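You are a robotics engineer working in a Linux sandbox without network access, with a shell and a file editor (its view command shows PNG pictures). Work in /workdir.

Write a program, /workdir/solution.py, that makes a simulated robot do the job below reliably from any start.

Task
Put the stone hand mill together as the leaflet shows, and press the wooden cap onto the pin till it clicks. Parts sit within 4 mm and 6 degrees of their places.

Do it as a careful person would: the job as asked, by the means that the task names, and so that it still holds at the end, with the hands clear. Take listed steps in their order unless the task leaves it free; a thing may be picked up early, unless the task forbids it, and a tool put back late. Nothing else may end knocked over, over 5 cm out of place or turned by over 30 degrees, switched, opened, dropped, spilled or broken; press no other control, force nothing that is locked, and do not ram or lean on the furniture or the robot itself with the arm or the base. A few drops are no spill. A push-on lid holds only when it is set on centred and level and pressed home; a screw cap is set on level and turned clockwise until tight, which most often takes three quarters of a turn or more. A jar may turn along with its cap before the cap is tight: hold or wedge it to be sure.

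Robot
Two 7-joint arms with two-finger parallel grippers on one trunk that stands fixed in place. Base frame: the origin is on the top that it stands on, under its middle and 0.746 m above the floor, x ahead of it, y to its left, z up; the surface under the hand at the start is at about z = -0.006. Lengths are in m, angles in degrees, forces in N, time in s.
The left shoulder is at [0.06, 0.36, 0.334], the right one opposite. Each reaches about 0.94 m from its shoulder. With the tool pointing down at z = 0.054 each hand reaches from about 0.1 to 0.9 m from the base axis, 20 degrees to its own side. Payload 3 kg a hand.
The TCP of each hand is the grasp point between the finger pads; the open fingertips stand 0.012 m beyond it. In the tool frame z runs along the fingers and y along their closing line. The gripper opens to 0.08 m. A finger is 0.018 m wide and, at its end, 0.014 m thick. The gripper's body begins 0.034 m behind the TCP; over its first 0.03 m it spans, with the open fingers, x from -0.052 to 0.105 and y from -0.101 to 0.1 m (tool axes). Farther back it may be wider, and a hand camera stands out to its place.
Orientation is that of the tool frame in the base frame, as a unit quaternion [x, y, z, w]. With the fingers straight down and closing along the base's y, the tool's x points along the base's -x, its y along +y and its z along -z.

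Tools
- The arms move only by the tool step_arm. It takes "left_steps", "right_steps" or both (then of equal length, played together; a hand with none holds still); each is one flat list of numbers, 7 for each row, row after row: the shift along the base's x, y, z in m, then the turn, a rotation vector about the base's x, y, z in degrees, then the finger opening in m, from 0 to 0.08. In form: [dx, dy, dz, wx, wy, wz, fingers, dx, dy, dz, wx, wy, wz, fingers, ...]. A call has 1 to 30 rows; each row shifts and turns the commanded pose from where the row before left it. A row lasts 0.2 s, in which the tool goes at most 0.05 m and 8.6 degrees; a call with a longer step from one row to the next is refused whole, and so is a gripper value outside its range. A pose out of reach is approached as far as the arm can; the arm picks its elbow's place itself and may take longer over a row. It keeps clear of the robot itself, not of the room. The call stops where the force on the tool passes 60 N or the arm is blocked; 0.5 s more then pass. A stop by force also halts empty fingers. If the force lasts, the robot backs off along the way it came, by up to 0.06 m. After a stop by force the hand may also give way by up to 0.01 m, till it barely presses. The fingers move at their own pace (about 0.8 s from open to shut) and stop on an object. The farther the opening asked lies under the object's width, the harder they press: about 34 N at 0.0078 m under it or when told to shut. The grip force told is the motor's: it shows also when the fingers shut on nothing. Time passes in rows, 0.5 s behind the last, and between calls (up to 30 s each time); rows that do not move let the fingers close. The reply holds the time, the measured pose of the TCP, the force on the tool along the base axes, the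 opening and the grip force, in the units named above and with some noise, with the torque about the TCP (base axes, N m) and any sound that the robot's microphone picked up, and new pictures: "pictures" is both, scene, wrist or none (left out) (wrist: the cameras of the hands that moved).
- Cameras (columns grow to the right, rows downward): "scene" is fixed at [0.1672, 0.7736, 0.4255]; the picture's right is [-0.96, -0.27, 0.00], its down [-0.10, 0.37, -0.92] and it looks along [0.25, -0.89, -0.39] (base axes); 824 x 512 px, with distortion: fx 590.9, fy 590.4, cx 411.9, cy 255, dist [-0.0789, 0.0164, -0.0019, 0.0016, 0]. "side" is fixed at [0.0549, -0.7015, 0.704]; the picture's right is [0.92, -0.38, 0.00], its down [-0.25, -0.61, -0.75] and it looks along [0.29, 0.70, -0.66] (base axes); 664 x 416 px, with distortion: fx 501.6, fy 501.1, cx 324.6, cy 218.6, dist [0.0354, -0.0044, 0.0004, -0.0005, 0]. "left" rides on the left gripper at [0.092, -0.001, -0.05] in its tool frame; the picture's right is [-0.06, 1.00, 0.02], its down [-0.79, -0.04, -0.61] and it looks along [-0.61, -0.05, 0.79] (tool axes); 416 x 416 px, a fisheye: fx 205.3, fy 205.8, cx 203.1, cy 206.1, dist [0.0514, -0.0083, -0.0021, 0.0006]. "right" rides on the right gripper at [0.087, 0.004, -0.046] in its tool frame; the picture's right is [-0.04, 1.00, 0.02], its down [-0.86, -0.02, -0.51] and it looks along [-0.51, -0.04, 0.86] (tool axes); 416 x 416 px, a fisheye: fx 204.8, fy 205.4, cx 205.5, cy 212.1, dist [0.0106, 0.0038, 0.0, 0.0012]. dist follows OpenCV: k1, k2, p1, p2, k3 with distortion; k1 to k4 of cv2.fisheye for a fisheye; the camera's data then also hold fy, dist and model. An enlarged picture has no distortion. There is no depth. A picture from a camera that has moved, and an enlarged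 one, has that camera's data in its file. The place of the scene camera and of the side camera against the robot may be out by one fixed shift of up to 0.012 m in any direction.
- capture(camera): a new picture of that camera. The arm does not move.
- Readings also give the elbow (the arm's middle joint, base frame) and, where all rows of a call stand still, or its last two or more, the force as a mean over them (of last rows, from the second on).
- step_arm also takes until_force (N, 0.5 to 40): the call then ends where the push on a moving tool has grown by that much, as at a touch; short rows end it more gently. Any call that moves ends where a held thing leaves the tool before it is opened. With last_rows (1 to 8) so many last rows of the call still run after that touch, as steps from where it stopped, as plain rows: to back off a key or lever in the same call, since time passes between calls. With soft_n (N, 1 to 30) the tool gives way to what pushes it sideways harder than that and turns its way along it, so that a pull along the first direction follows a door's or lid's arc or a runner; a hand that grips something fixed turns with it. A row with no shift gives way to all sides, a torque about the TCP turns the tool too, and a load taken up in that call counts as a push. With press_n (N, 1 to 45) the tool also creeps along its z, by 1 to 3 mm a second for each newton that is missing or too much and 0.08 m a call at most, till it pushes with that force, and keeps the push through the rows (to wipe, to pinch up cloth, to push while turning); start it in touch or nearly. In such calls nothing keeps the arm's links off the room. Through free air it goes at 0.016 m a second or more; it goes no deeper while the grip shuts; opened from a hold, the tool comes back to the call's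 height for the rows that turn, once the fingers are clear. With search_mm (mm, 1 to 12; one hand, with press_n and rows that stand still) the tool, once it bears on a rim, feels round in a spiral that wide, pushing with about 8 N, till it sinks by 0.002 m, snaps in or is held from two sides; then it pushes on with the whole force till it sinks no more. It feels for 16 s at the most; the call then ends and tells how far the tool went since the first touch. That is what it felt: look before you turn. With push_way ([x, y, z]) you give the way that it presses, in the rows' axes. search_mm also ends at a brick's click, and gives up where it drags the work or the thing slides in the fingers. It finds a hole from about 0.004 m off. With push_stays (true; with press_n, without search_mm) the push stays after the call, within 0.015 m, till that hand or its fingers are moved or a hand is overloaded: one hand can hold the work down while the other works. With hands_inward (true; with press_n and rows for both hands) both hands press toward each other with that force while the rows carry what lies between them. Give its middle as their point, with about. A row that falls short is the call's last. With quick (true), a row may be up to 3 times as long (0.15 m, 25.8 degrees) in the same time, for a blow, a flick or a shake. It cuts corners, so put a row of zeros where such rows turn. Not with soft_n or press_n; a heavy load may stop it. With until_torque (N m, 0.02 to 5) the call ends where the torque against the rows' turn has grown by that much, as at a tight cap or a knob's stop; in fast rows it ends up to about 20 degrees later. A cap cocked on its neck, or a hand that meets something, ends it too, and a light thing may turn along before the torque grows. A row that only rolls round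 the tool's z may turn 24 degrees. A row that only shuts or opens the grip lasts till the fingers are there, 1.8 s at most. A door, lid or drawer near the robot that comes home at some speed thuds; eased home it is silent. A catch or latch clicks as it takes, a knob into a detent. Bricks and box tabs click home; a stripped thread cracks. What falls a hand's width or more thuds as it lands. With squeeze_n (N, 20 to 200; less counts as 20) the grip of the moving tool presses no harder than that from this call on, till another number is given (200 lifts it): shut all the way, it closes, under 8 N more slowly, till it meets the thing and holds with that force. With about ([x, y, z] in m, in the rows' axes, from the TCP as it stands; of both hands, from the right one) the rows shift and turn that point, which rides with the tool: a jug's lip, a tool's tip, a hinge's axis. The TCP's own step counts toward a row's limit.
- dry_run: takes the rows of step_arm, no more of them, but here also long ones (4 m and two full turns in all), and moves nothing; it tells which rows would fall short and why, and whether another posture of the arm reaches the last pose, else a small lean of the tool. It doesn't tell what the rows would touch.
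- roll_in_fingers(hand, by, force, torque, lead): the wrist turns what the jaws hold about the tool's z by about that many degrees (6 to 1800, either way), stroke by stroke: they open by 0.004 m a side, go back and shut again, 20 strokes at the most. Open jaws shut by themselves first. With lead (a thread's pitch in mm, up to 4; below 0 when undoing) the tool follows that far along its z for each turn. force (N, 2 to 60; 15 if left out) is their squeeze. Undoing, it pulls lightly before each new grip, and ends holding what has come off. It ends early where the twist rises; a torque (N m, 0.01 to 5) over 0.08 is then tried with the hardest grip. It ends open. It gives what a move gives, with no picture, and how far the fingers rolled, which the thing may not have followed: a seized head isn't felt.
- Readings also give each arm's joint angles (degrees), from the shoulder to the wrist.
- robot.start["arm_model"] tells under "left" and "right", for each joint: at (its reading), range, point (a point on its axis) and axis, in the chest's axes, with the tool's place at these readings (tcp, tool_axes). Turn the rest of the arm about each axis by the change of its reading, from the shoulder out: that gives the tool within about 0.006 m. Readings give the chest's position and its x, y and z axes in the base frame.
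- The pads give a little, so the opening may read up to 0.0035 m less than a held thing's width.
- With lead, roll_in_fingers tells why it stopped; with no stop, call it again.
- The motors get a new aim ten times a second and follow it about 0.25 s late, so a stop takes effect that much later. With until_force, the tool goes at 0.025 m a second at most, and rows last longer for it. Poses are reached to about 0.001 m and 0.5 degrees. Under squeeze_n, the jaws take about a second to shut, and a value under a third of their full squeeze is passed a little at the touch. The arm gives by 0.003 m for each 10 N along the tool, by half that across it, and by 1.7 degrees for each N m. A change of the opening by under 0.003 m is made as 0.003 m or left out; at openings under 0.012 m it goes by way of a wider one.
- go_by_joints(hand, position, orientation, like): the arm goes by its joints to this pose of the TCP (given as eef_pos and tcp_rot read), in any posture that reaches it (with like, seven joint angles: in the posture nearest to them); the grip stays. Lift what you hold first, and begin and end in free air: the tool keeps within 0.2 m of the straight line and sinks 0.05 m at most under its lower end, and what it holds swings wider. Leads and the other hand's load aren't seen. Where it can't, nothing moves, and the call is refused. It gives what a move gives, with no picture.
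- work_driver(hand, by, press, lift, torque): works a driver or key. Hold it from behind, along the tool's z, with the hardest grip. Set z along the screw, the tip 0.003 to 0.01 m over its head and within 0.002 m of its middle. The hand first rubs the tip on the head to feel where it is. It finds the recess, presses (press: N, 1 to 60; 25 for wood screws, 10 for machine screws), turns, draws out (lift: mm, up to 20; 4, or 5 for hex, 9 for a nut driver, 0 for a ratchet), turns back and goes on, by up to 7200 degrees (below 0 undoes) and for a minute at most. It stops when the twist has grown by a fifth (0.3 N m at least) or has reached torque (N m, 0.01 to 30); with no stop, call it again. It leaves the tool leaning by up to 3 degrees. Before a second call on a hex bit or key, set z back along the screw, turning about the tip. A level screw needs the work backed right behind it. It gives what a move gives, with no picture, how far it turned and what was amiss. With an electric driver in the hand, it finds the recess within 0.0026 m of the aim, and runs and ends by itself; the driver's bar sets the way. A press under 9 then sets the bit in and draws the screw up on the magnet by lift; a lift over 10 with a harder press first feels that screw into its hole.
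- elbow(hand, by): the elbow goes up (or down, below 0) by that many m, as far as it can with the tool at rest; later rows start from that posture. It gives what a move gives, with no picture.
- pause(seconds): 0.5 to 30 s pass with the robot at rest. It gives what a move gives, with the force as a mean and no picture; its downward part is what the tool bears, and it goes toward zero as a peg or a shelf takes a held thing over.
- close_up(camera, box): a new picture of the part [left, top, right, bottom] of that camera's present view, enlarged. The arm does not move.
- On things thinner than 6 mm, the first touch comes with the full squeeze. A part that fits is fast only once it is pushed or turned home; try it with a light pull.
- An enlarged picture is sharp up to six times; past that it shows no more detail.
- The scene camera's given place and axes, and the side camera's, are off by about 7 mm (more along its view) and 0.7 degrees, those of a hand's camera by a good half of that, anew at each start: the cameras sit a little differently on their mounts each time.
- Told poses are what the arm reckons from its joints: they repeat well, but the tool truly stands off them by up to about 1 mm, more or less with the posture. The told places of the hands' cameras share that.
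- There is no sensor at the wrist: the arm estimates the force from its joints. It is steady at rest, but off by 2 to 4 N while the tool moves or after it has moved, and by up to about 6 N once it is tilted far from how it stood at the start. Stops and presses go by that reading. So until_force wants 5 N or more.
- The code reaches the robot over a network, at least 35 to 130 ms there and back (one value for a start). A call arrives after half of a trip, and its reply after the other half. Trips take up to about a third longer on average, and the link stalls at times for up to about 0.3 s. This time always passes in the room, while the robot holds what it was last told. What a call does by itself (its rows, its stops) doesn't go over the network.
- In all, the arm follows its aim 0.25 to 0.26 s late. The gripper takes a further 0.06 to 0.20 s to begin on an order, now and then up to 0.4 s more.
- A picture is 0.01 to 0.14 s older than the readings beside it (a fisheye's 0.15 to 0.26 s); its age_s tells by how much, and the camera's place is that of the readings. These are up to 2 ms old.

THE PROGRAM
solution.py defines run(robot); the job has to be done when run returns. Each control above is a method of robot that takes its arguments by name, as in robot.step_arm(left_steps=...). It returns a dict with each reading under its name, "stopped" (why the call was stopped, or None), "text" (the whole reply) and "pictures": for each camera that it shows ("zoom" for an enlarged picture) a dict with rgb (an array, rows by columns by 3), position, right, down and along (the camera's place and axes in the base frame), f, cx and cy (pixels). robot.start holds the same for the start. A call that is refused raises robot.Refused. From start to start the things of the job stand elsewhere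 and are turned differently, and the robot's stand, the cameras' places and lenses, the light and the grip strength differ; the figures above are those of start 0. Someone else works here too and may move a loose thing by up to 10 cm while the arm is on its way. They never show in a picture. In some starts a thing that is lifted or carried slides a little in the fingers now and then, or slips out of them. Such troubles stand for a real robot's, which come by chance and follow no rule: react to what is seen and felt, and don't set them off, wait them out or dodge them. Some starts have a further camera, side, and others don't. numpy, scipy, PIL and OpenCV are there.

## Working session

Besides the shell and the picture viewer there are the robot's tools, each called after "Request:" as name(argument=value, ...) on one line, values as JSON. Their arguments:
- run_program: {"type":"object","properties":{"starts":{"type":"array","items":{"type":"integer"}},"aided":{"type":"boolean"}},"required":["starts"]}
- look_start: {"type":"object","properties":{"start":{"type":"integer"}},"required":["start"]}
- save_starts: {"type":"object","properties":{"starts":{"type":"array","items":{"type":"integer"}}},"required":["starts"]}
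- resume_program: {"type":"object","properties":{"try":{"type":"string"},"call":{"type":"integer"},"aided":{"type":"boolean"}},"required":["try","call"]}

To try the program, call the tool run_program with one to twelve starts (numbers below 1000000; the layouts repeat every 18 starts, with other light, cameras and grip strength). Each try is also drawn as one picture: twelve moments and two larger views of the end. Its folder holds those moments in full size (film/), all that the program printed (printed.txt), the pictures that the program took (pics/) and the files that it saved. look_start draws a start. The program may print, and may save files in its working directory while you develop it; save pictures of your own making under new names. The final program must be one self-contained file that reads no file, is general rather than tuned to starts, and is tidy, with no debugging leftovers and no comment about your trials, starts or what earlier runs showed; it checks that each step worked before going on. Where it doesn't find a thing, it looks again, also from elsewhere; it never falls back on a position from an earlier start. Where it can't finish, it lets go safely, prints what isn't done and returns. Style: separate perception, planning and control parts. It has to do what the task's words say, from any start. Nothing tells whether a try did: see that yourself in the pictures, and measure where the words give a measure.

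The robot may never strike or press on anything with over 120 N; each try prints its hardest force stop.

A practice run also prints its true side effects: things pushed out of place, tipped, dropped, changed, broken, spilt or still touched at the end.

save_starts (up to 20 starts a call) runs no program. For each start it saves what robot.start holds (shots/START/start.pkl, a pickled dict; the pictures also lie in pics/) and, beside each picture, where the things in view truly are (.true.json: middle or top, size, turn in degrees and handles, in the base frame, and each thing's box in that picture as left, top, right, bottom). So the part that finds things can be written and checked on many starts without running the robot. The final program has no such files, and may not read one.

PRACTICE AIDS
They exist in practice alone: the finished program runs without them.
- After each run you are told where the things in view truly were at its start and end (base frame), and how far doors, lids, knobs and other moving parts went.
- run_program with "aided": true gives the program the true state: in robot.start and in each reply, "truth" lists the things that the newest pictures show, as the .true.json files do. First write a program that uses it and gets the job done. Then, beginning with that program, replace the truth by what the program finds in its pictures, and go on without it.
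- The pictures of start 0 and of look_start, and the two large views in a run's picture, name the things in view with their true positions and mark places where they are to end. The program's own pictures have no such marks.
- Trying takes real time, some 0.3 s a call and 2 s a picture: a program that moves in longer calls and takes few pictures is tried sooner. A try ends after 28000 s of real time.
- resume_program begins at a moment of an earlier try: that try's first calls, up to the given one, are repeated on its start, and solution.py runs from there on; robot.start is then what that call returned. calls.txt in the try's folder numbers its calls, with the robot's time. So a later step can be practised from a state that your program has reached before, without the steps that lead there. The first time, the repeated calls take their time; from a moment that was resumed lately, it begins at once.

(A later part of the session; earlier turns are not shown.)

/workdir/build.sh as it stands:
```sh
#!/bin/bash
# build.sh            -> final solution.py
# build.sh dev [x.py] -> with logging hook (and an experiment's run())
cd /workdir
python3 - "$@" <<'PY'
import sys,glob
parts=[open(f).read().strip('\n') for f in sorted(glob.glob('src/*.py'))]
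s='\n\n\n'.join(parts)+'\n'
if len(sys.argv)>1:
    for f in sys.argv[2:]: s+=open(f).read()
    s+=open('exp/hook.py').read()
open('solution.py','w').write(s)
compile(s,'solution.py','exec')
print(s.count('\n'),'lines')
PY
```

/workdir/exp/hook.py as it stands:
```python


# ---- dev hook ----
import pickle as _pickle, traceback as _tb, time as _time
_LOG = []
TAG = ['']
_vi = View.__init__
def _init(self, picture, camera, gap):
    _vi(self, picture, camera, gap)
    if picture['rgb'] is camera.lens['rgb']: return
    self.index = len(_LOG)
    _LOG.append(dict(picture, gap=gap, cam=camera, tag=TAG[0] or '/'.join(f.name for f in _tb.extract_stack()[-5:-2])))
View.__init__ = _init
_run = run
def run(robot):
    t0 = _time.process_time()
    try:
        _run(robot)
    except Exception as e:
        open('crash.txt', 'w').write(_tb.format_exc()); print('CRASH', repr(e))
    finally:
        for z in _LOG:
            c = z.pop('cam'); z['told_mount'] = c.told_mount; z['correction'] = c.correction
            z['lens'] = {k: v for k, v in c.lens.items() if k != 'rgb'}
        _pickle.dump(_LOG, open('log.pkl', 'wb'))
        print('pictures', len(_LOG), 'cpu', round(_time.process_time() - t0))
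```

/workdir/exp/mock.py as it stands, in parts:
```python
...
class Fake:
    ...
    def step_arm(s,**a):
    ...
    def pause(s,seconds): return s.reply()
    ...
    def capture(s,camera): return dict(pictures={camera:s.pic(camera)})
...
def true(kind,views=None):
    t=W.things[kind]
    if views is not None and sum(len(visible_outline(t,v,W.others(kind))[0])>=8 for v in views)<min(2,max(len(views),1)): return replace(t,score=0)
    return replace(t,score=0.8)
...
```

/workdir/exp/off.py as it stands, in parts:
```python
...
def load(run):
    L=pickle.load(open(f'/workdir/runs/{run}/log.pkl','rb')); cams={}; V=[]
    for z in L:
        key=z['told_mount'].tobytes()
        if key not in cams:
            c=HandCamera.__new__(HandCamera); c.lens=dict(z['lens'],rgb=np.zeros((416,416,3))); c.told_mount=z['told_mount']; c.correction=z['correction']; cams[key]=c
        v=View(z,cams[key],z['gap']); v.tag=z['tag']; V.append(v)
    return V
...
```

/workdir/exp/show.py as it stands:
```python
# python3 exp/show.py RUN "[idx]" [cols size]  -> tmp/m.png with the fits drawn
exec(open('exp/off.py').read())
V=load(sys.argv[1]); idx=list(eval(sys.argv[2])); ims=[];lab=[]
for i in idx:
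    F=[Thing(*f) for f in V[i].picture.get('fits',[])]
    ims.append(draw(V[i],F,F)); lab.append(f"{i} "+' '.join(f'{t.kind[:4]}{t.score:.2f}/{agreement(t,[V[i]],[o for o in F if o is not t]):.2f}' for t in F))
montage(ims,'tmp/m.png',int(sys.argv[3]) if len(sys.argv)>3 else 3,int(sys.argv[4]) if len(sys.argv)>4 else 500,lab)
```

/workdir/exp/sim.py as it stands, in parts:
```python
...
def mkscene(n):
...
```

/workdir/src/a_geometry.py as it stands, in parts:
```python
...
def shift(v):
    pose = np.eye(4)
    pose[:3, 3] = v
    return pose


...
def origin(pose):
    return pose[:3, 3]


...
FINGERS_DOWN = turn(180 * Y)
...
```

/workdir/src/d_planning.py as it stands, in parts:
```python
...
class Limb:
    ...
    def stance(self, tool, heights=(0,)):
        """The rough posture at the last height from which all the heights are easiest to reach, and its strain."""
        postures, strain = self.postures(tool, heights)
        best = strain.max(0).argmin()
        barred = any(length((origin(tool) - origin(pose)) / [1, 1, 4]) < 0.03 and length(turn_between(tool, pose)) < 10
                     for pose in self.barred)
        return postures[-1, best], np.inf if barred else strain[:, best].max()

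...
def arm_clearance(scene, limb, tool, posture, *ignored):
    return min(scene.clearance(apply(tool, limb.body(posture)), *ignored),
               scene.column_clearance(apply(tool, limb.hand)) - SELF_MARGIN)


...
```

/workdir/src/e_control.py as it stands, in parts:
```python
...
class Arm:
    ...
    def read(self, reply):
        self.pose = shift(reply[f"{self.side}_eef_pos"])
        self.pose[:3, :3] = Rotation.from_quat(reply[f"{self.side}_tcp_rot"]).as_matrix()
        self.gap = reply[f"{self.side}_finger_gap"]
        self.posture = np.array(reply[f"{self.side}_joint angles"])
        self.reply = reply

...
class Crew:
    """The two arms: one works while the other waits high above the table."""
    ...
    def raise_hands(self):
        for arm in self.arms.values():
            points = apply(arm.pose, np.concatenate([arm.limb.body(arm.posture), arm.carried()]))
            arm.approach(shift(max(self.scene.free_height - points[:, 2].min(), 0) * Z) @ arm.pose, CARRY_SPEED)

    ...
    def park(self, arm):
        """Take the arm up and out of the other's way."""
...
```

Request:
run_program(starts=[21,22,23,25,28,31])

```text
start 21: the program ran to its end; ended at 647 s after 413 calls; force stops 0; side effects: none; picture: runs/022_start21/film.png
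truly, at the start (base frame, m): stone mill base middle [0.247, 0.014, 0.026], turned -81.0 degrees; steel pivot pin middle [0.346, -0.182, 0.039], turned 23.0 degrees; upper millstone middle [0.316, 0.283, 0.022], turned -88.0 degrees; wooden bridge middle [0.238, -0.355, 0.013], turned 129.0 degrees; wooden mill handle middle [0.394, -0.202, 0.042], turned -150.0 degrees; wooden pin cap middle [0.399, -0.316, 0.008], turned -78.0 degrees; hand mill leaflet middle [0.544, 0.009, 0.131], turned -90.0 degrees; beech socket board middle [0.292, -0.252, 0.009], turned -89.0 degrees; square beech board middle [0.3, 0.255, 0.003], turned -96.0 degrees
truly, at the end (base frame, m): stone mill base middle [0.247, 0.013, 0.026], turned -81.0 degrees; steel pivot pin middle [0.247, 0.013, 0.062], turned -7.0 degrees; upper millstone middle [0.247, 0.014, 0.062], turned -165.0 degrees; wooden bridge middle [0.247, 0.014, 0.075], turned -165.0 degrees; wooden mill handle middle [0.259, -0.032, 0.099], turned -118.0 degrees; wooden pin cap middle [0.247, 0.013, 0.095], turned -2.0 degrees
The mill is assembled.
pictures 91 cpu 133

start 22: the program ran to its end; ended at 617 s after 375 calls; force stops 0; side effects: none; picture: runs/022_start22/film.png
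truly, at the start (base frame, m): stone mill base middle [0.278, 0.12, 0.02], turned -84.0 degrees; steel pivot pin middle [0.279, -0.118, 0.034], turned -134.0 degrees; upper millstone middle [0.262, 0.374, 0.016], turned 72.0 degrees; wooden bridge middle [0.144, -0.076, 0.006], turned 141.0 degrees; wooden mill handle middle [0.224, -0.274, 0.037], turned -64.0 degrees; wooden pin cap middle [0.324, -0.164, 0.012], turned 93.0 degrees; hand mill leaflet middle [0.515, 0.085, 0.124], turned -92.0 degrees; square beech board middle [0.308, 0.359, -0.004], turned -64.0 degrees; beech socket board middle [0.245, -0.151, 0.003], turned -108.0 degrees
truly, at the end (base frame, m): stone mill base middle [0.278, 0.121, 0.02], turned -84.0 degrees; steel pivot pin middle [0.278, 0.12, 0.058], turned -122.0 degrees; upper millstone middle [0.279, 0.121, 0.058], turned 75.0 degrees; wooden bridge middle [0.278, 0.12, 0.072], turned 76.0 degrees; wooden mill handle middle [0.231, 0.133, 0.097], turned -122.0 degrees; wooden pin cap middle [0.278, 0.12, 0.092], turned 113.0 degrees
The mill is assembled.
pictures 85 cpu 134

start 23: the program ran to its end; ended at 1059 s after 638 calls; force stops 0; side effects: none; picture: runs/022_start23/film.png
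truly, at the start (base frame, m): stone mill base middle [0.276, 0.0, 0.028], turned -98.0 degrees; steel pivot pin middle [0.331, -0.194, 0.043], turned 146.0 degrees; upper millstone middle [0.248, 0.266, 0.024], turned 150.0 degrees; wooden bridge middle [0.41, -0.349, 0.008], turned -89.0 degrees; wooden mill handle middle [0.42, -0.226, 0.046], turned 100.0 degrees; wooden pin cap middle [0.345, -0.364, 0.009], turned -66.0 degrees; hand mill leaflet middle [0.53, 0.037, 0.13], turned -83.0 degrees; square beech board middle [0.264, 0.281, 0.002], turned -69.0 degrees; beech socket board middle [0.287, -0.246, 0.01], turned -85.0 degrees
truly, at the end (base frame, m): stone mill base middle [0.276, 0.0, 0.028], turned -98.0 degrees; steel pivot pin middle [0.276, 0.0, 0.068], turned 133.0 degrees; upper millstone middle [0.276, 0.001, 0.068], turned 75.0 degrees; wooden bridge middle [0.276, 0.0, 0.083], turned -105.0 degrees; wooden mill handle middle [0.224, 0.014, 0.11], turned 129.0 degrees; wooden pin cap middle [0.276, 0.0, 0.106], turned -56.0 degrees
Trouble: the stone slipped out of the fingers.
Trouble: the stone slipped out of the fingers.
The mill is assembled.
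pictures 137 cpu 199

start 25: the program ran to its end; ended at 849 s after 500 calls; force stops 0; side effects: none; picture: runs/022_start25/film.png
truly, at the start (base frame, m): stone mill base middle [0.263, 0.066, 0.019], turned -112.0 degrees; steel pivot pin middle [0.278, -0.128, 0.033], turned 31.0 degrees; upper millstone middle [0.273, 0.354, 0.015], turned -180.0 degrees; wooden bridge middle [0.345, -0.102, 0.001], turned 103.0 degrees; wooden mill handle middle [0.237, -0.306, 0.036], turned 32.0 degrees; wooden pin cap middle [0.176, -0.109, 0.011], turned 7.0 degrees; hand mill leaflet middle [0.551, -0.003, 0.123], turned -96.0 degrees; square beech board middle [0.29, 0.33, -0.005], turned -99.0 degrees
truly, at the end (base frame, m): stone mill base middle [0.263, 0.066, 0.019], turned -112.0 degrees; steel pivot pin middle [0.263, 0.066, 0.057], turned 46.0 degrees; upper millstone middle [0.264, 0.067, 0.057], turned -135.0 degrees; wooden bridge middle [0.264, 0.066, 0.071], turned -135.0 degrees; wooden mill handle middle [0.299, 0.032, 0.096], turned 102.0 degrees; wooden pin cap middle [0.263, 0.066, 0.091], turned 15.0 degrees
Trouble: the bridge slipped out of the fingers.
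The mill is assembled.
pictures 116 cpu 189

start 28: the program ran to its end; ended at 36 s after 32 calls; force stops 0; side effects: none; picture: runs/022_start28/film.png
truly, at the start (base frame, m): stone mill base middle [0.312, -0.088, 0.026], turned -93.0 degrees; steel pivot pin middle [0.363, -0.265, 0.04], turned 126.0 degrees; upper millstone middle [0.358, 0.152, 0.021], turned -26.0 degrees; wooden bridge middle [0.316, -0.463, 0.006], turned -32.0 degrees; wooden mill handle middle [0.167, -0.261, 0.009], turned 81.0 degrees; wooden pin cap middle [0.387, -0.323, 0.018], turned -103.0 degrees; hand mill leaflet middle [0.603, -0.1, 0.129], turned -100.0 degrees; beech socket board middle [0.313, -0.307, 0.009], turned -95.0 degrees; square beech board middle [0.322, 0.14, 0.001], turned -96.0 degrees
truly, at the end (base frame, m): stone mill base middle [0.312, -0.088, 0.026], turned -93.0 degrees; steel pivot pin middle [0.363, -0.265, 0.04], turned 126.0 degrees; upper millstone middle [0.358, 0.152, 0.021], turned -26.0 degrees; wooden bridge middle [0.316, -0.463, 0.006], turned -32.0 degrees; wooden mill handle middle [0.167, -0.261, 0.009], turned 81.0 degrees; wooden pin cap middle [0.387, -0.323, 0.018], turned -103.0 degrees
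Trouble: the right arm was stopped on its way.
Trouble: the right arm was stopped on its way.
Trouble: the right arm was stopped on its way.
Trouble: the right arm was stopped on its way.
Not done: the pin is not home.
Not done: the stone is not home.
Not done: the bridge is not home.
Not done: the cap is not home.
Not done: the handle is not home.
pictures 4 cpu 3

start 31: the program ran to its end; ended at 1122 s after 689 calls; force stops 0; side effects: none; picture: runs/022_start31/film.png
truly, at the start (base frame, m): stone mill base middle [0.264, 0.031, 0.02], turned -106.0 degrees; steel pivot pin middle [0.308, -0.198, 0.033], turned 146.0 degrees; upper millstone middle [0.344, 0.256, 0.016], turned -105.0 degrees; wooden bridge middle [0.376, -0.169, 0.006], turned 62.0 degrees; wooden mill handle middle [0.352, -0.286, 0.036], turned -1.0 degrees; wooden pin cap middle [0.131, -0.239, 0.003], turned 106.0 degrees; hand mill leaflet middle [0.573, 0.026, 0.125], turned -96.0 degrees; square beech board middle [0.313, 0.255, -0.003], turned -95.0 degrees; beech socket board middle [0.257, -0.232, 0.004], turned -101.0 degrees
truly, at the end (base frame, m): stone mill base middle [0.266, 0.031, 0.02], turned -107.0 degrees; steel pivot pin middle [0.266, 0.031, 0.056], turned 152.0 degrees; upper millstone middle [0.265, 0.031, 0.057], turned -119.0 degrees; wooden bridge middle [0.266, 0.031, 0.07], turned 61.0 degrees; wooden mill handle middle [0.352, -0.286, 0.036], turned -1.0 degrees; wooden pin cap middle [0.266, 0.031, 0.091], turned 13.0 degrees
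Trouble: there is no way to take hold of the pin.
Trouble: the pin is not to be found.
Trouble: the pin is not to be found.
Trouble: the pin is not to be found.
Not done: the pin is not home.
Not done: the cap is not home.
Not done: the handle is not home.
pictures 182 cpu 316
```

```bash
cd /workdir; cut -c1-260 runs/022_start28/trace.txt | head -24; echo; grep -n -B5 -A1 "slipped" runs/022_start23/trace.txt runs/022_start25/trace.txt -h | cut -c1-260; grep -h -A2 "refused" runs/022_*/trace.txt | cut -c1-200
```

```text
[1s c3 p-1]     r  ask [ 0.   0.  33.7] err [-0.3  0.5 -0.2] z 306.6 F [-0.2  1.1 -0.8] gap 80.0  
[3s c4 p-1]     l  ask [0.  0.  7.3] err [-0.1  0.1  0.5] z 307.4 F [0.7 0.3 0.2] gap 80.0  
[3s c4 p-1] > take_stock
[3s c4 p-1] > find_base right
[4s c5 p-1]     r J 3.1s dq 0 [ 24 -14  -3 134  -1  68  -6] ask [-17.3 217.7  17.1] err [ 0.1 -0.1 -0.1] z 323.7 F [-1.  -0.9  0.5] gap 80.0  
[4s c6 p-1] !! refused it found no way there; nothing moved
[4s c6 p-1]     r J 0.0s dq 33 [ 24 -14  -3 134  -1  68  -6] ask [-121.5  179.    19.9] err [ 121.6 -179.   -19.9] z 323.7 F [-1.  -0.9  0.5] gap 80.0  
[7s c7 p-1]     r  ask [-121.5  179.    19.9] err [ 31.8 -31.3  -4.2] z 339.4 F [-0.4 -0.4  1.3] gap 80.0  
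[7s c7 p-1] !! the right arm was stopped on its way
[7s c7 p-1] > take_stock
[7s c7 p-1] > find_base right
[8s c8 p-1]     r J 1.1s dq 0 [ 45 -25   3 140   1  71  -5] ask [-61.3  -6.8   6.9] err [-0.6 -0.1 -0.4] z 345.9 F [0.7 0.4 0.8] gap 80.0  
[12s c12 p0]     r J 1.8s dq 0 [ 10 -37   1 150   0  82  -5] ask [  31.1 -233.1   -2.5] err [-0.4 -0.5 -0. ] z 343.6 F [-0.9  1.2  1.3] gap 80.0  
[12s c15 p1]   candidates base([312.  -88.6  29. ] y0 t0.0 q0.57) 1.0s
[12s c15 p1]   candidates leaflet([510.  -82.6 132.4] y-10 t0.0 q0.44) 1.5s
[12s c15 p1] > calibrate right False
[19s c16 p1]     r J 4.4s dq 0 [ 48 -21  -3 156  -2  45  -1] ask [ -19.9  212.1 -108.2] err [ 0.3  0.4 -0.1] z 235.3 F [-0.3 -0.6  0.2] gap 80.0  
[23s c20 p2]     r J 2.3s dq 3 [ 35  -8   6 160   2  28  63] ask [ 16.7 -19.9 -84.5] err [ 0.  -0.  -0.3] z 150.5 F [-0.9  0.7  0.4] gap 80.0  
[23s c24 p3] !! refused it found no way there; nothing moved
[25s c24 p3]     r J 0.0s dq 63 [ 35  -8   6 160   2  28  62] ask [33.9 79.4 13.3] err [-33.9 -79.2 -13.3] z 150.7 F [-0.9  0.8  0.4] gap 80.0  
[28s c25 p3]     r  ask [33.9 79.4 13.3] err [-3.3 -7.5 -2.8] z 161.2 F [-1.9  0.7  1.6] gap 80.0  
[30s c26 p3]     r  ask [3.3 7.5 2.8] err [-3.4 -7.4 -2.5] z 161.5 F [-2.   1.   1.6] gap 80.0  
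[30s c26 p3] !! the right arm was stopped on its way
[30s c26 p3] > take_stock

132-[339s c204 p49]   track stone([249.4 266.1  24.3] y149 t0.1 q0.80) 0.3s
133-[342s c205 p49]     r  ask [ 0.2 -0.1  0. ] err [-0.   0.1  0.1] z 64.5 F [0.3 0.  1.1] gap 64.1  
134-[345s c206 p49]     r {'until_force': 8} ask [  0.   -0.  -22.2] err [ 0.2 -0.1  0. ] z 42.3 F [0.3 0.  1.2] gap 64.1  
135-[345s c208 p50]   track stone([249.2 265.8  24.3] y149 t0.1 q0.70) 0.3s
136-[349s c209 p50]     r  ask [0. 0. 0.] err [-0.3 -0.4 -0.2] z 42.1 F [ 0.4 -2.2  0.8] gap 51.1  
137:[349s c210 p50] !! the stone slipped out of the fingers
138-[350s c210 p50]     r  ask [ 0.  0. 30.] err [ 0.2 -0.3 -0.3] z 71.9 F [ 0.2  0.2 -0.1] gap 15.6  stopped in row 4 (right hand): the held thing left the tool
--
178-[437s c265 p63]   track stone([249.6 265.2  24.1] y149 t0.1 q0.80) 0.3s
179-[439s c266 p63]     r  ask [-0.   0.3 -0.1] err [-0.  -0.4  0.1] z 64.5 F [-0.1  0.2  0.8] gap 64.3  
180-[442s c267 p63]     r {'until_force': 8} ask [  0.    0.1 -22.4] err [ 0.2  0.3 -0.3] z 41.7 F [0.2 1.7 0.3] gap 64.3  
181-[442s c269 p64]   track stone([249.4 265.3  24.1] y149 t0.1 q0.79) 0.3s
182-[446s c270 p64]     r  ask [0. 0. 0.] err [-0.8 -0.3 -0. ] z 41.9 F [ 0.2 -2.6  0.7] gap 50.9  
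183:[446s c271 p64] !! the stone slipped out of the fingers
184-[448s c271 p64]     r  ask [ 0.  0. 30.] err [ 0.9  0.1 -0.1] z 71.8 F [ 1.4  0.5 -0.1] gap 0.0  stopped in row 4 (right hand): the held thing left the tool
--
222-[534s c314 p74]     l  ask [ 0.  0. 30.] err [-0.1 -0.4  0.4] z 42.4 F [ 2.5 -0.5  0.4] gap 17.4  head pan, tilt: [0.5, 61.5]
223-[534s c317 p75]   find_held bridge([384.3 500.5  30.5] y162 t89.1 q0.96) 0.1s
224-[534s c317 p75] > set_down left bridge([335.  347.7  42.3] y-149 t90.0 q0.77)
225-[539s c318 p75]     l  ask [ 0.1  0.2 96.9] err [-0.2 -0.8  0.1] z 139.1 F [ 2.5  0.9 -1.4] gap 17.4  head pan, tilt: [0.5, 61.5]
226-[541s c319 p75]     l J 2.6s dq 1 [-15   5   6 142  -5  76 -92] ask [-29.5 -71.8  15.1] err [ 0.4  0.  -0.3] z 153.8 F [1.2 1.7 0.3] gap 17.4  head pan, tilt: [0.5, 61.5]
227:[541s c320 p75] !! the bridge slipped out of the fingers
228-[544s c320 p75]     l J 2.9s dq 4 [ -11   -2    5  148   12   77 -169] ask [-24.5 -72.3  18.1] err [ 0.2 -0.3 -0. ] z 172.1 F [2.2 1.9 0.9] gap 0.0  head pan, tilt: [0.5, 61.5] heard: thud stopped (left hand): the held thing left the tool
[385s c244 p56] !! refused it found no way there; nothing moved
[385s c244 p56]     l J 0.0s dq 40 [61 19  1 89  9 79 22] ask [ -85.9 -151.5 -213.7] err [ 85.7 152.  214.3] z 350.6 F [ 0.6 -0.2 -0.3] gap 32.0  
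[389s c245 p56]     l  ask [ -85.9 -151.5 -213.7] err [0.1 1.  0.2] z 136.5 F [1.1 0.  0.8] gap 32.0 SWIVEL -19 
--
[778s c458 p107] !! refused it found no way there; nothing moved
[778s c458 p107]     l J 0.0s dq 66 [ 62  12   3 128   2  40   5] ask [ -56.  -178.1  -49.3] err [ 56.2 177.6  49.1] z 177.2 F [ 1.8  1.2 -0.1] gap 37.8  head pan, tilt: [0.5, 61.5]
[782s c459 p107]     l  ask [ -56.  -178.1  -49.3] err [-0.1  0.4 -0.1] z 128.0 F [ 1.   1.5 -0.5] gap 37.8 SWIVEL -27 head pan, tilt: [0.5, 61.5]
--
[4s c6 p-1] !! refused it found no way there; nothing moved
[4s c6 p-1]     r J 0.0s dq 33 [ 24 -14  -3 134  -1  68  -6] ask [-121.5  179.    19.9] err [ 121.6 -179.   -19.9] z 323.7 F [-1.  -0.9  0.5] gap 80.0  
[7s c7 p-1]     r  ask [-121.5  179.    19.9] err [ 31.8 -31.3  -4.2] z 339.4 F [-0.4 -0.4  1.3] gap 80.0  
--
[23s c24 p3] !! refused it found no way there; nothing moved
[25s c24 p3]     r J 0.0s dq 63 [ 35  -8   6 160   2  28  62] ask [33.9 79.4 13.3] err [-33.9 -79.2 -13.3] z 150.7 F [-0.9  0.8  0.4] gap 80.0  
[28s c25 p3]     r  ask [33.9 79.4 13.3] err [-3.3 -7.5 -2.8] z 161.2 F [-1.9  0.7  1.6] gap 80.0  
--
[30s c27 p3] !! refused it found no way there; nothing moved
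[30s c27 p3]     r J 0.0s dq 18 [ 37  12   9 128  -2  65   8] ask [-30.9  93.1 182.1] err [  30.9  -93.1 -182.1] z 161.5 F [-2.   1.   1.6] gap 80.0  
[31s c28 p3]     r  ask [-30.9  93.1 182.1] err [  30.9  -93.1 -182.1] z 161.5 F [-2.   1.   1.6] gap 80.0  
--
[31s c29 p3] !! refused it found no way there; nothing moved
[31s c29 p3]     r J 0.0s dq 25 [ 37  12   9 128  -2  65   8] ask [-56.1  52.  184.8] err [  56.1  -52.  -184.8] z 161.5 F [-2.   1.   1.6] gap 80.0  
[32s c30 p3]     r  ask [-56.1  52.  184.8] err [  53.   -42.6 -161.8] z 184.5 F [-1.9 -0.3  1.2] gap 80.0  
```

```bash
cd /workdir && grep -v -E "^\S+ \S+ \S+     [lr] " runs/022_start31/trace.txt | sed -n '/advance pin/,$p' | cut -c1-170 | head -90
```

```text
[246s c144 p40] > advance pin
[246s c144 p40]   choose Plan(left cost 0.1 grip 0.0 lean 0>0 final -> pin([264.5  31.3  56.8] y15 t0.0 q0.86)) 0.3s
[246s c144 p40] > pick left pin([ 308.2 -197.5   33. ] y-0 t0.2 q0.86)
[264s c153 p41]   track pin([ 308.  -198.3   33. ] y4 t0.2 q0.88) 0.2s
[274s c157 p42]   track pin([ 307.8 -198.4   33. ] y7 t0.2 q0.83) 0.2s
[278s c161 p43]   find_held pin([ 307.5 -197.7   63.5] y7 t0.6 q0.85) 0.1s
[278s c161 p43] > insert left pin([264.5  31.3  56.3] y15 t0.0 q0.86)
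[285s c164 p43] > sight left pin
[285s c166 p44]   track base([264.4  31.1  19.9] y0 t0.0 q0.73) 0.5s
[285s c168 p45]   find_held pin([264.5  19.3  94.7] y15 t0.0 q0.83) 0.1s
[294s c170 p45] > release left
[298s c173 p45] > review
[311s c184 p48]   refine base([264.5  31.2  19.9] y0 t0.0 q0.76) 1.5s
[311s c184 p48]   refine pin([264.2  31.2  56.3] y15 t0.4 q0.48) 1.3s
[311s c184 p48] > advance stone
[311s c184 p48]   choose Plan(right cost 0.7 grip 0.2 lean 0>0 final -> stone([264.5  31.2  56.5] y-120 t0.0 q0.69)) 0.2s
[311s c184 p48] > pick right stone([344.5 256.2  16.9] y-105 t0.1 q0.69)
[327s c192 p49]   track stone([344.1 255.7  16.9] y-105 t0.1 q0.76) 0.3s
[333s c196 p50]   track stone([344.1 255.8  16.9] y-106 t0.1 q0.66) 0.3s
[338s c202 p51]   find_held stone([344.6 254.3  46.3] y-107 t0.2 q0.78) 0.2s
[338s c202 p51] > insert right stone([264.5  31.2  56.5] y-120 t0.0 q0.69)
[348s c206 p51] > sight right stone
[348s c208 p52]   track base([264.6  31.   19.9] y0 t0.0 q0.77) 0.4s
[348s c210 p53]   find_held stone([268.6  41.5 117.4] y-120 t0.1 q0.70) 0.2s
[360s c213 p53] > release right
[364s c216 p53] > review
[378s c228 p56]   refine base([266.2  31.3  19.9] y0 t0.0 q0.65) 1.7s
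[378s c228 p56]   refine stone([264.9  31.6  56.9] y-119 t0.3 q0.65) 2.7s
[378s c228 p56]   refine pin([265.5  31.1  55.9] y15 t0.3 q0.52) 1.5s
[378s c228 p56] > advance bridge
[378s c228 p56]   choose Plan(right cost 5.6 grip 5.1 lean 0>4 final -> bridge([264.8  31.6  73.6] y61 t0.3 q0.84)) 1.7s
[378s c228 p56] > pick right bridge([ 376.7 -168.7    5.4] y62 t16.8 q0.84)
[394s c234 p57]   track bridge([ 377.  -168.4    5.4] y62 t16.8 q0.80) 0.2s
[400s c238 p58]   track bridge([ 377.1 -168.2    5.4] y62 t16.8 q0.68) 0.2s
[404s c242 p59]   find_held bridge([ 376.9 -169.5   36.6] y61 t8.8 q0.85) 0.1s
[404s c242 p59] > insert right bridge([264.8  31.6  70.3] y61 t0.3 q0.84)
[412s c245 p59] > sight right bridge
[412s c247 p60]   track stone([264.7  31.8  56.9] y-119 t0.3 q0.67) 0.4s
[412s c249 p61]   track pin([265.7  32.2  55.9] y1 t0.3 q0.85) 0.2s
[412s c251 p62]   find_held bridge([282.5  49.1 111.7] y60 t0.5 q0.87) 0.1s
[421s c253 p62] > release right
[425s c256 p62] > review
[438s c267 p65]   refine base([266.1  31.4  19.9] y0 t0.0 q0.69) 1.6s
[438s c267 p65]   refine bridge([265.3  31.6  70.2] y61 t0.9 q0.64) 1.1s
[438s c267 p65]   refine stone([264.8  31.7  57.1] y-120 t0.2 q0.68) 2.6s
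[438s c267 p65]   refine pin([264.6  31.   55.6] y1 t2.5 q0.45) 1.5s
[438s c267 p65] > advance cap
[438s c267 p65]   choose Plan(left cost 8.0 grip 1.1 lean 22>23 final -> cap([266.1  31.4  89.9] y-105 t0.0 q0.79)) 3.9s
[438s c267 p65] > pick left cap([ 131.5 -238.4    2.4] y-0 t1.4 q0.79)
[462s c275 p66]   track cap([ 131.1 -239.7    2.4] y3 t1.4 q0.88) 0.1s
[469s c279 p67]   track cap([ 130.9 -238.9    2.4] y-11 t1.4 q0.88) 0.1s
[473s c283 p68]   find_held cap([ 131.  -240.3   31.6] y-11 t1.3 q0.96) 0.1s
[473s c283 p68] > insert left cap([266.1  31.4  89.9] y-105 t0.0 q0.79)
[482s c287 p68] > sight left cap
[482s c289 p69]   track pin([262.8  30.9  55.6] y12 t2.5 q0.76) 0.2s
[482s c291 p70]   find_held cap([266.2  30.7 113.1] y-105 t0.3 q0.97) 0.1s
[488s c293 p70] > release left
[492s c296 p70] > review
[503s c306 p73]   refine base([266.2  31.1  19.9] y1 t0.0 q0.77) 1.6s
[503s c306 p73]   refine cap([265.9  30.6  91.3] y-104 t3.2 q0.59) 0.9s
[503s c306 p73]   refine bridge([265.3  31.   70.1] y61 t1.2 q0.54) 1.2s
[503s c306 p73]   refine stone([264.9  31.9  57. ] y-120 t0.1 q0.69) 2.7s
[503s c306 p73] > advance pin
[503s c306 p73] !! there is no way to take hold of the pin
[503s c306 p73] > locate pin
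[544s c315 p76]   identify pin([266.2  31.6  40.3] y12 t172.7 q0.59) 2.6s
[544s c315 p76] > look_over left
[544s c315 p76] > survey left
[568s c338 p82]   candidates board([312.  254.1  -3.3] y84 t0.0 q0.61) 3.9s
[568s c338 p82]   candidates board([312.  254.1  -3.5] y84 t0.0 q0.63) 2.5s
[568s c338 p82]   find_board board([312.  254.1  -3.5] y84 t0.0 q0.63) 7.1s
[568s c338 p82] > search pin
[568s c338 p82]   candidates pin([ 126.  -261.9   -1.3] y-160 t90.0 q0.49) pin([ 132.  -243.9    8.3] y-160 t90.0 q0.47) pin([ 315.  -177.9    8.3] y-160 t90.0 q0.42) pin
[602s c350 p85]   identify pin([ 126.6 -263.3   -2.4] y-164 t97.8 q0.17) 2.2s
[614s c359 p88]   identify pin([ 132.2 -251.8   -3.9] y-164 t83.0 q0.14) 2.2s
[627s c368 p91]   identify pin([ 315.2 -178.2    7.2] y-161 t86.4 q0.08) 2.6s
[640s c377 p94]   identify pin([ 302.5 -209.6   11.1] y-112 t103.0 q0.15) 2.7s
[640s c377 p94] > look_over right
[640s c377 p94] > survey right
[663s c397 p100]   candidates board([ 258.  -231.9   -3.3] y78 t0.0 q0.58) 3.9s
[663s c397 p100]   find_board rack([ 257.  -232.9   -3.3] y-101 t0.0 q0.52) 4.6s
[663s c397 p100] > search pin
[663s c397 p100]   candidates pin([ 222.  -132.9   -1.3] y170 t90.0 q0.40) pin([501.  218.1  -1.3] y80 t90.0 q0.38) pin([360.  152.1   8.3] y10 t90.0 q0.37) pin([315.   2
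[690s c408 p103]   identify pin([ 224.8 -134.5  -14. ] y-6 t73.1 q0.28) 2.3s
[709s c420 p106]   identify pin([501.7 213.5   0.2] y-135 t91.4 q0.23) 2.1s
[723s c430 p109]   identify pin([349.  158.7  -3. ] y99 t90.3 q0.18) 2.2s
[737s c440 p112]   identify pin([322.   40.7  81.4] y-107 t90.6 q0.18) 2.7s
[737s c440 p112] !! the pin is not to be found
[737s c440 p112] > locate pin
[737s c440 p112] > look_over left
```

```bash
cd /workdir && grep -n -E "pick right stone|pick left stone" -A16 runs/022_start23/trace.txt | grep -E "pick|until|gap 5|held|slip" | cut -c1-200; grep -n -E "pick right stone|pick left stone" -A18 runs/021_start23/trace.txt | grep -E "pick|until|gap 5|held|slip" | cut -c1-200
cat > exp/k6.py <<'EOF'
import sys; sys.argv=sys.argv[:1]
exec(open('exp/mock.py').read())
W=mkscene(28); f=Fake(28,W); c=Crew(f); c.raise_hands(); L=c.arms['left']
print(c.scene.midline, origin(L.pose), L.posture, origin(c.arms['right'].pose), L.limb.shoulder)
c.park(L); print(origin(L.pose))
g=shift([0.44,0.3,0.584])@FINGERS_DOWN
print(L.limb.stance(g), arm_clearance(c.scene,L.limb,g,L.limb.stance(g)[0]))
EOF
python3 exp/k6.py
```

```text
124:[322s c195 p48] > pick right stone([249.  266.2  24.3] y150 t0.1 q0.76)
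134-[345s c206 p49]     r {'until_force': 8} ask [  0.   -0.  -22.2] err [ 0.2 -0.1  0. ] z 42.3 F [0.3 0.  1.2] gap 64.1  
136-[349s c209 p50]     r  ask [0. 0. 0.] err [-0.3 -0.4 -0.2] z 42.1 F [ 0.4 -2.2  0.8] gap 51.1  
137-[349s c210 p50] !! the stone slipped out of the fingers
138-[350s c210 p50]     r  ask [ 0.  0. 30.] err [ 0.2 -0.3 -0.3] z 71.9 F [ 0.2  0.2 -0.1] gap 15.6  stopped in row 4 (right hand): the held thing left the tool
170:[420s c256 p62] > pick right stone([249.4 265.2  24.1] y149 t0.1 q0.73)
180-[442s c267 p63]     r {'until_force': 8} ask [  0.    0.1 -22.4] err [ 0.2  0.3 -0.3] z 41.7 F [0.2 1.7 0.3] gap 64.3  
182-[446s c270 p64]     r  ask [0. 0. 0.] err [-0.8 -0.3 -0. ] z 41.9 F [ 0.2 -2.6  0.7] gap 50.9  
183-[446s c271 p64] !! the stone slipped out of the fingers
184-[448s c271 p64]     r  ask [ 0.  0. 30.] err [ 0.9  0.1 -0.1] z 71.8 F [ 1.4  0.5 -0.1] gap 0.0  stopped in row 4 (right hand): the held thing left the tool
216:[516s c315 p76] > pick right stone([248.6 264.4  24.3] y149 t0.1 q0.74)
226-[540s c327 p77]     r {'until_force': 8} ask [ -0.2  -0.2 -22.3] err [0.1 0.2 0.1] z 42.3 F [0.1 0.7 0.8] gap 63.8  
228-[544s c330 p78]     r  ask [0. 0. 0.] err [-0.4 -0.4  0.1] z 42.3 F [-1.5 -0.8  0.7] gap 50.9  
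229-[546s c331 p78]     r  ask [ 0.  0. 30.] err [ 0.1 -0.1 -0.2] z 72.1 F [  0.5   0.  -12.7] gap 50.9  
230-[546s c333 p79]   find_held stone([249.4 264.4  54.4] y148 t0.2 q0.79) 0.2s
232-[549s c334 p79]     r  ask [-0.5  0.4 84. ] err [-0.  -0.3 -0.5] z 155.7 F [  0.3   0.4 -12.6] gap 50.6  
122:[304s c195 p48] > pick right stone([249.1 266.4  24.3] y150 t0.2 q0.75)
132-[329s c207 p49]     r {'until_force': 8} ask [  0.    0.1 -22.4] err [ 0.2 -0.   0.2] z 42.4 F [-0.4 -0.2  0.3] gap 64.1  
134-[332s c210 p50]     r  ask [0. 0. 0.] err [-0.3 -0.2  0.5] z 42.7 F [-3.9 -1.5  2.1] gap 50.6  
135-[334s c211 p50]     r  ask [ 0.  0. 30.] err [-0.3 -0.9 -1. ] z 71.4 F [  1.6  -1.3 -12.2] gap 50.6  
136-[334s c214 p51]   find_held stone([249.2 266.6  53.9] y149 t0.3 q0.79) 0.2s
138-[339s c215 p51]     r  ask [-0.   0.5 84.7] err [-0.1  0.3  0.8] z 157.5 F [ -0.1   0.2 -12.4] gap 50.6  
139-[341s c216 p51]     r J 2.3s dq 2 [ 66  -3   0 153   2  29 -11] ask [   9.6 -203.3   -0.7] err [0.1 0.3 0.8] z 157.1 F [  2.   -0.1 -12.7] gap 50.6  
140-[342s c217 p51]     r  ask [-0.  -0.1 -3.8] err [-0.4  0.2 -0.7] z 152.1 F [  0.2   0.  -12.7] gap 50.6  
-0.1696 [0.5523 0.0896 0.307 ] [ 22.3916   3.7614   6.5017 117.7239  -0.4366  58.5117  29.1561] [ 0.4868 -0.4281  0.3074] [0.06   0.3601 0.3339]
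[0.5523 0.0896 0.307 ]
(array([  9.5765, -27.1564,  -0.    , 108.6677,   1.8726,  98.5303,   7.    ]), np.float64(0.2161247758854447)) -0.04544896910328222
```

```bash
cd /workdir && sed -n 205,211p runs/022_start23/calls.txt && cat > exp/e12.py <<'EOF'


def run(robot):
    np.set_printoptions(suppress=True, linewidth=200, precision=2, floatmode='fixed')
    F = open('out.txt', 'w')
    def say(*a): print(*a, file=F, flush=True)
    def step(rows, **o):
        r = robot.step_arm(right_steps=[float(v) for row in rows for v in row], **o)
        return r
    def d(r): return f"z{r['right_eef_pos'][2]*1e3:.1f} gap{r['right_finger_gap']*1e3:.1f} G{r['right_gripper_force']:.1f} F{r['right_wrist_force'][2]:.1f} {'OUT' if r['stopped'] else ''}"
    z0 = robot.pause(seconds=0.5)['right_eef_pos'][2]
    for sq in (200, 200, 200, 200, 30, 30, 26, 26, 23, 23, 20, 20):
        a = step([[0, 0, 0, 0, 0, 0, 0]] * 2, squeeze_n=sq)
        b = step([[0, 0, 0.0075, 0, 0, 0, 0]] * 2)
        say(sq, d(a), '|', d(b))
        if b['right_finger_gap'] > 0.045:
            c = step([[0, 0, (z0 - b['right_eef_pos'][2]) / 8, 0, 0, 0, 0]] * 8)
            c = step([[0, 0, 0, 0, 0, 0, 0.064]] * 2)
        else:
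            c = step([[0, 0, 0, 0, 0, 0, 0.064]] * 2)
        step([[0, 0, (z0 - c['right_eef_pos'][2]) / 8, 0, 0, 0, 0.064]] * 8, until_force=8)
EOF
./build.sh dev exp/e12.py
```

```text
205 341.8 s step_arm
206 345.3 s step_arm
207 346.4 s pause
208 346.6 s close_up
209 348.6 s step_arm
210 350.0 s step_arm
211 351.6 s step_arm
2020 lines
```

Request:
resume_program(try="runs/022_start23", call=208, aided=true)

```text
start 23: the program ran to its end; ended at 454 s after 59 calls; force stops 0; side effects: the hand isn't clear of mill stone; picture: runs/023_start23/film.png
truly, at the start (base frame, m): stone mill base middle [0.276, 0.0, 0.028], turned -98.0 degrees; steel pivot pin middle [0.331, -0.194, 0.043], turned 146.0 degrees; upper millstone middle [0.248, 0.266, 0.024], turned 150.0 degrees; wooden bridge middle [0.41, -0.349, 0.008], turned -89.0 degrees; wooden mill handle middle [0.42, -0.226, 0.046], turned 100.0 degrees; wooden pin cap middle [0.345, -0.364, 0.009], turned -66.0 degrees; hand mill leaflet middle [0.53, 0.037, 0.13], turned -83.0 degrees; square beech board middle [0.264, 0.281, 0.002], turned -69.0 degrees; beech socket board middle [0.287, -0.246, 0.01], turned -85.0 degrees
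truly, at the end (base frame, m): stone mill base middle [0.276, 0.0, 0.028], turned -98.0 degrees; steel pivot pin middle [0.276, 0.0, 0.068], turned 133.0 degrees; upper millstone middle [0.25, 0.267, 0.024], turned 147.0 degrees; wooden bridge middle [0.41, -0.349, 0.008], turned -89.0 degrees; wooden mill handle middle [0.42, -0.226, 0.046], turned 100.0 degrees; wooden pin cap middle [0.345, -0.364, 0.009], turned -66.0 degrees; square beech board middle [0.263, 0.279, 0.002], turned -69.0 degrees; hand mill leaflet middle [0.53, 0.037, 0.13], turned -83.0 degrees
pictures 0 cpu 0
```

```bash
cd /workdir && cat $(ls -d runs/023*)/out.txt
```

```text
200 z42.2 gap51.1 G62.8 F1.1  | z56.8 gap0.0 G9.8 F0.9 OUT
200 z42.1 gap50.9 G64.3 F0.9  | z57.7 gap0.0 G14.5 F0.7 OUT
200 z42.5 gap51.4 G64.2 F-0.5  | z57.2 gap51.1 G62.9 F-11.0 
200 z42.1 gap51.4 G63.5 F-1.0  | z55.9 gap51.1 G62.7 F-13.2 
30 z36.3 gap50.9 G25.2 F1.1  | z49.4 gap50.9 G24.9 F-12.8 
30 z43.6 gap50.9 G25.1 F0.5  | z57.7 gap50.9 G32.0 F-12.0 
26 z42.6 gap50.9 G26.7 F1.0  | z56.3 gap50.9 G25.5 F-11.9 
26 z42.9 gap50.9 G25.6 F4.1  | z57.1 gap50.9 G24.2 F-10.7 
23 z42.2 gap51.1 G20.1 F3.4  | z53.9 gap50.9 G19.0 F-14.1 
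23 z41.6 gap50.9 G19.3 F0.7  | z56.8 gap50.9 G19.2 F-13.0 
20 z41.6 gap51.1 G19.9 F-0.1  | z56.8 gap50.9 G19.1 F-12.8 
20 z42.2 gap51.1 G20.0 F0.1  | z57.8 gap51.1 G19.0 F-13.4 
```

```bash
cd /workdir && sed -i 's/for sq in (.*):/for sq in (28, 28, 28, 200, 200, 200, 200, 200, 200, 200, 200):/' exp/e12.py && ./build.sh dev exp/e12.py
```

```text
2020 lines
```

Request:
resume_program(try="runs/022_start23", call=208, aided=true)

```text
start 23: the program ran to its end; ended at 448 s after 56 calls; force stops 0; side effects: the hand isn't clear of mill stone; picture: runs/024_start23/film.png
truly, at the start (base frame, m): stone mill base middle [0.276, 0.0, 0.028], turned -98.0 degrees; steel pivot pin middle [0.331, -0.194, 0.043], turned 146.0 degrees; upper millstone middle [0.248, 0.266, 0.024], turned 150.0 degrees; wooden bridge middle [0.41, -0.349, 0.008], turned -89.0 degrees; wooden mill handle middle [0.42, -0.226, 0.046], turned 100.0 degrees; wooden pin cap middle [0.345, -0.364, 0.009], turned -66.0 degrees; hand mill leaflet middle [0.53, 0.037, 0.13], turned -83.0 degrees; square beech board middle [0.264, 0.281, 0.002], turned -69.0 degrees; beech socket board middle [0.287, -0.246, 0.01], turned -85.0 degrees
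truly, at the end (base frame, m): stone mill base middle [0.276, 0.0, 0.028], turned -98.0 degrees; steel pivot pin middle [0.276, 0.0, 0.068], turned 133.0 degrees; upper millstone middle [0.249, 0.268, 0.024], turned 146.0 degrees; wooden bridge middle [0.41, -0.349, 0.008], turned -89.0 degrees; wooden mill handle middle [0.42, -0.226, 0.046], turned 100.0 degrees; wooden pin cap middle [0.345, -0.364, 0.009], turned -66.0 degrees; square beech board middle [0.263, 0.278, 0.002], turned -69.0 degrees; hand mill leaflet middle [0.53, 0.037, 0.13], turned -83.0 degrees
pictures 0 cpu 0
```

```bash
cd /workdir && cat $(ls -d runs/024*)/out.txt
```

```text
28 z42.5 gap51.4 G25.0 F1.0  | z57.0 gap50.9 G23.5 F-10.2 
28 z41.3 gap50.9 G25.0 F0.2  | z54.1 gap50.9 G24.4 F-12.9 
28 z41.8 gap50.9 G26.2 F0.4  | z54.8 gap50.9 G25.7 F-14.1 
200 z42.2 gap50.9 G64.2 F0.0  | z58.3 gap50.6 G63.9 F-12.9 
200 z41.8 gap50.9 G63.9 F7.8  | z57.9 gap50.9 G63.5 F-13.1 
200 z41.9 gap50.9 G64.4 F1.2  | z54.4 gap50.9 G63.4 F-14.0 
200 z42.9 gap50.9 G63.9 F16.1  | z55.4 gap50.9 G63.4 F-12.8 
200 z42.8 gap51.1 G63.6 F2.9  | z55.2 gap51.1 G63.2 F-13.5 
200 z42.7 gap51.1 G64.0 F0.8  | z57.4 gap50.9 G63.7 F-10.7 
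200 z42.7 gap51.1 G64.0 F6.4  | z58.6 gap50.9 G63.4 F-10.9 
200 z42.5 gap51.1 G62.7 F-0.2  | z54.5 gap51.1 G62.5 F-14.7 
```

```bash
cd /workdir && python3 - <<'EOF'
s=open('exp/e12.py').read()
s=s.replace("for sq in (28, 28, 28, 200, 200, 200, 200, 200, 200, 200, 200):","for sq in (200, 200, 200):")
s=s.replace("""        b = step([[0, 0, 0.0075, 0, 0, 0, 0]] * 2)
""","""        for k in range(8):
            b = step([[0, 0, 0.002, 0, 0, 0, 0]]); say('   ', d(b), np.array(b['right_moment']), [(np.array(t['centre']) * 1e3, t.get('tilt')) for t in robot.capture(camera='scene').get('truth', []) if 'millstone' in str(t.get('name'))] if k in (3, 7) else '')
""")
open('exp/e13.py','w').write(s)
EOF
./build.sh dev exp/e13.py; python3 -c "
import json,glob
print(str(json.load(open(glob.glob('shots/0/pics/*scene.true.json')[0])))[:500])"
```

```text
2021 lines
{'time_s': 0.0, 'things': [{'name': 'stone mill base', 'centre': [0.261, -0.005, 0.023], 'size': [0.206, 0.206, 0.057], 'yaw': -85.0, 'tilt': 0, 'foot_top_z': [-0.006, 0.051], 'box': [422, 263, 567, 347]}, {'name': 'steel pivot pin', 'centre': [0.331, -0.197, 0.036], 'size': [0.014, 0.014, 0.064], 'yaw': 139.0, 'tilt': 0, 'foot_top_z': [0.004, 0.068], 'box': [467, 219, 475, 249]}, {'name': 'upper millstone', 'centre': [0.307, 0.229, 0.019], 'size': [0.136, 0.136, 0.029], 'yaw': 143.0, 'tilt': 0,
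```

Request:
resume_program(try="runs/022_start23", call=208, aided=true)

```text
start 23: the program ran to its end; ended at 396 s after 43 calls; force stops 0; side effects: the hand isn't clear of mill stone; picture: runs/025_start23/film.png
truly, at the start (base frame, m): stone mill base middle [0.276, 0.0, 0.028], turned -98.0 degrees; steel pivot pin middle [0.331, -0.194, 0.043], turned 146.0 degrees; upper millstone middle [0.248, 0.266, 0.024], turned 150.0 degrees; wooden bridge middle [0.41, -0.349, 0.008], turned -89.0 degrees; wooden mill handle middle [0.42, -0.226, 0.046], turned 100.0 degrees; wooden pin cap middle [0.345, -0.364, 0.009], turned -66.0 degrees; hand mill leaflet middle [0.53, 0.037, 0.13], turned -83.0 degrees; square beech board middle [0.264, 0.281, 0.002], turned -69.0 degrees; beech socket board middle [0.287, -0.246, 0.01], turned -85.0 degrees
truly, at the end (base frame, m): stone mill base middle [0.276, 0.0, 0.028], turned -98.0 degrees; steel pivot pin middle [0.276, 0.0, 0.068], turned 133.0 degrees; upper millstone middle [0.25, 0.266, 0.024], turned 148.0 degrees; wooden bridge middle [0.41, -0.349, 0.008], turned -89.0 degrees; wooden mill handle middle [0.42, -0.226, 0.046], turned 100.0 degrees; wooden pin cap middle [0.345, -0.364, 0.009], turned -66.0 degrees; square beech board middle [0.263, 0.28, 0.002], turned -69.0 degrees; hand mill leaflet middle [0.53, 0.037, 0.13], turned -83.0 degrees
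pictures 0 cpu 0
```

```bash
cd /workdir && cat $(ls -d runs/025*)/out.txt
```

```text
    z42.3 gap50.9 G61.4 F-4.7  [ 0.08 -0.14 -0.18] 
    z42.8 gap50.9 G61.0 F-8.6  [-0.19  0.04 -0.17] 
    z43.8 gap50.9 G61.0 F-10.4  [-0.43  0.22 -0.13] 
    z46.0 gap50.9 G61.3 F-12.4  [-0.70  0.34 -0.05] [(array([249.00, 266.00,  27.00]), 1)]
    z47.5 gap50.9 G61.7 F-12.3  [-0.64  0.40 -0.17] 
    z52.5 gap50.9 G61.1 F-11.7  [-0.59  0.49 -0.17] 
    z56.2 gap50.9 G61.4 F-12.3  [-0.77  0.61 -0.10] 
    z57.9 gap50.9 G61.1 F-12.3  [-0.77  0.64 -0.08] [(array([249.00, 266.00,  40.00]), 0)]
200 z42.3 gap51.1 G62.2 F1.1  | z57.9 gap50.9 G61.1 F-12.3 
    z42.4 gap50.9 G63.7 F-2.1  [-0.14 -0.18 -0.17] 
    z42.9 gap50.9 G63.3 F-5.2  [-0.22  0.13  0.02] 
    z43.8 gap50.9 G63.9 F-7.9  [-0.49  0.35 -0.08] 
    z45.8 gap50.9 G63.7 F-13.2  [-0.61  0.39 -0.02] [(array([249.00, 266.00,  26.00]), 1)]
    z47.7 gap50.9 G62.8 F-13.6  [-0.61  0.45 -0.01] 
    z53.6 gap50.9 G62.9 F-13.1  [-0.82  0.44  0.00] 
    z56.4 gap50.9 G63.6 F-12.9  [-0.83  0.49 -0.07] 
    z58.0 gap50.9 G64.0 F-13.1  [-0.69  0.50 -0.11] [(array([250.00, 266.00,  40.00]), 0)]
200 z41.9 gap50.9 G64.9 F29.5  | z58.0 gap50.9 G64.0 F-13.1 
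    z42.5 gap50.9 G63.7 F-5.9  [-0.09 -0.07 -0.14] 
    z43.2 gap50.9 G63.7 F-7.2  [-0.29  0.06 -0.01] 
    z44.7 gap50.9 G64.3 F-11.7  [-0.60  0.39  0.00] 
    z46.5 gap50.9 G64.5 F-12.4  [-0.70  0.49  0.02] [(array([249.00, 266.00,  27.00]), 1)]
    z48.5 gap50.9 G63.9 F-11.9  [-0.73  0.46 -0.06] 
    z53.8 gap50.9 G63.8 F-12.0  [-0.69  0.39 -0.07] 
    z57.0 gap50.9 G63.9 F-12.3  [-0.80  0.35  0.03] 
    z59.1 gap50.9 G63.5 F-12.6  [-0.85  0.31 -0.01] [(array([250.00, 266.00,  40.00]), 0)]
200 z42.5 gap50.9 G63.6 F0.5  | z59.1 gap50.9 G63.5 F-12.6 
```

```bash
cd /workdir && sed -i 's/for sq in (.*):/for sq in (200, 200, 200):/' exp/e12.py && ./build.sh dev exp/e12.py
```

```text
2020 lines
```

Request:
resume_program(try="runs/022_start23", call=208, aided=true)

```text
start 23: the program ran to its end; ended at 375 s after 16 calls; force stops 0; side effects: the hand isn't clear of mill stone; picture: runs/026_start23/film.png
truly, at the start (base frame, m): stone mill base middle [0.276, 0.0, 0.028], turned -98.0 degrees; steel pivot pin middle [0.331, -0.194, 0.043], turned 146.0 degrees; upper millstone middle [0.248, 0.266, 0.024], turned 150.0 degrees; wooden bridge middle [0.41, -0.349, 0.008], turned -89.0 degrees; wooden mill handle middle [0.42, -0.226, 0.046], turned 100.0 degrees; wooden pin cap middle [0.345, -0.364, 0.009], turned -66.0 degrees; hand mill leaflet middle [0.53, 0.037, 0.13], turned -83.0 degrees; square beech board middle [0.264, 0.281, 0.002], turned -69.0 degrees; beech socket board middle [0.287, -0.246, 0.01], turned -85.0 degrees
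truly, at the end (base frame, m): stone mill base middle [0.276, 0.0, 0.028], turned -98.0 degrees; steel pivot pin middle [0.276, 0.0, 0.068], turned 133.0 degrees; upper millstone middle [0.249, 0.266, 0.024], turned 148.0 degrees; wooden bridge middle [0.41, -0.349, 0.008], turned -89.0 degrees; wooden mill handle middle [0.42, -0.226, 0.046], turned 100.0 degrees; wooden pin cap middle [0.345, -0.364, 0.009], turned -66.0 degrees; square beech board middle [0.263, 0.28, 0.002], turned -69.0 degrees; hand mill leaflet middle [0.53, 0.037, 0.13], turned -83.0 degrees
pictures 0 cpu 0
```

```bash
cd /workdir && cat $(ls -d runs/026*)/out.txt; python3 exp/show.py 022_start23 "[50,64,78]" 3 500
```

```text
200 z42.3 gap51.1 G62.2 F1.1  | z57.5 gap50.9 G61.5 F-10.4 
200 z42.6 gap50.9 G64.3 F-0.2  | z57.6 gap50.9 G63.9 F-11.2 
200 z42.4 gap50.9 G64.0 F2.3  | z55.1 gap50.9 G62.6 F-14.3 
```

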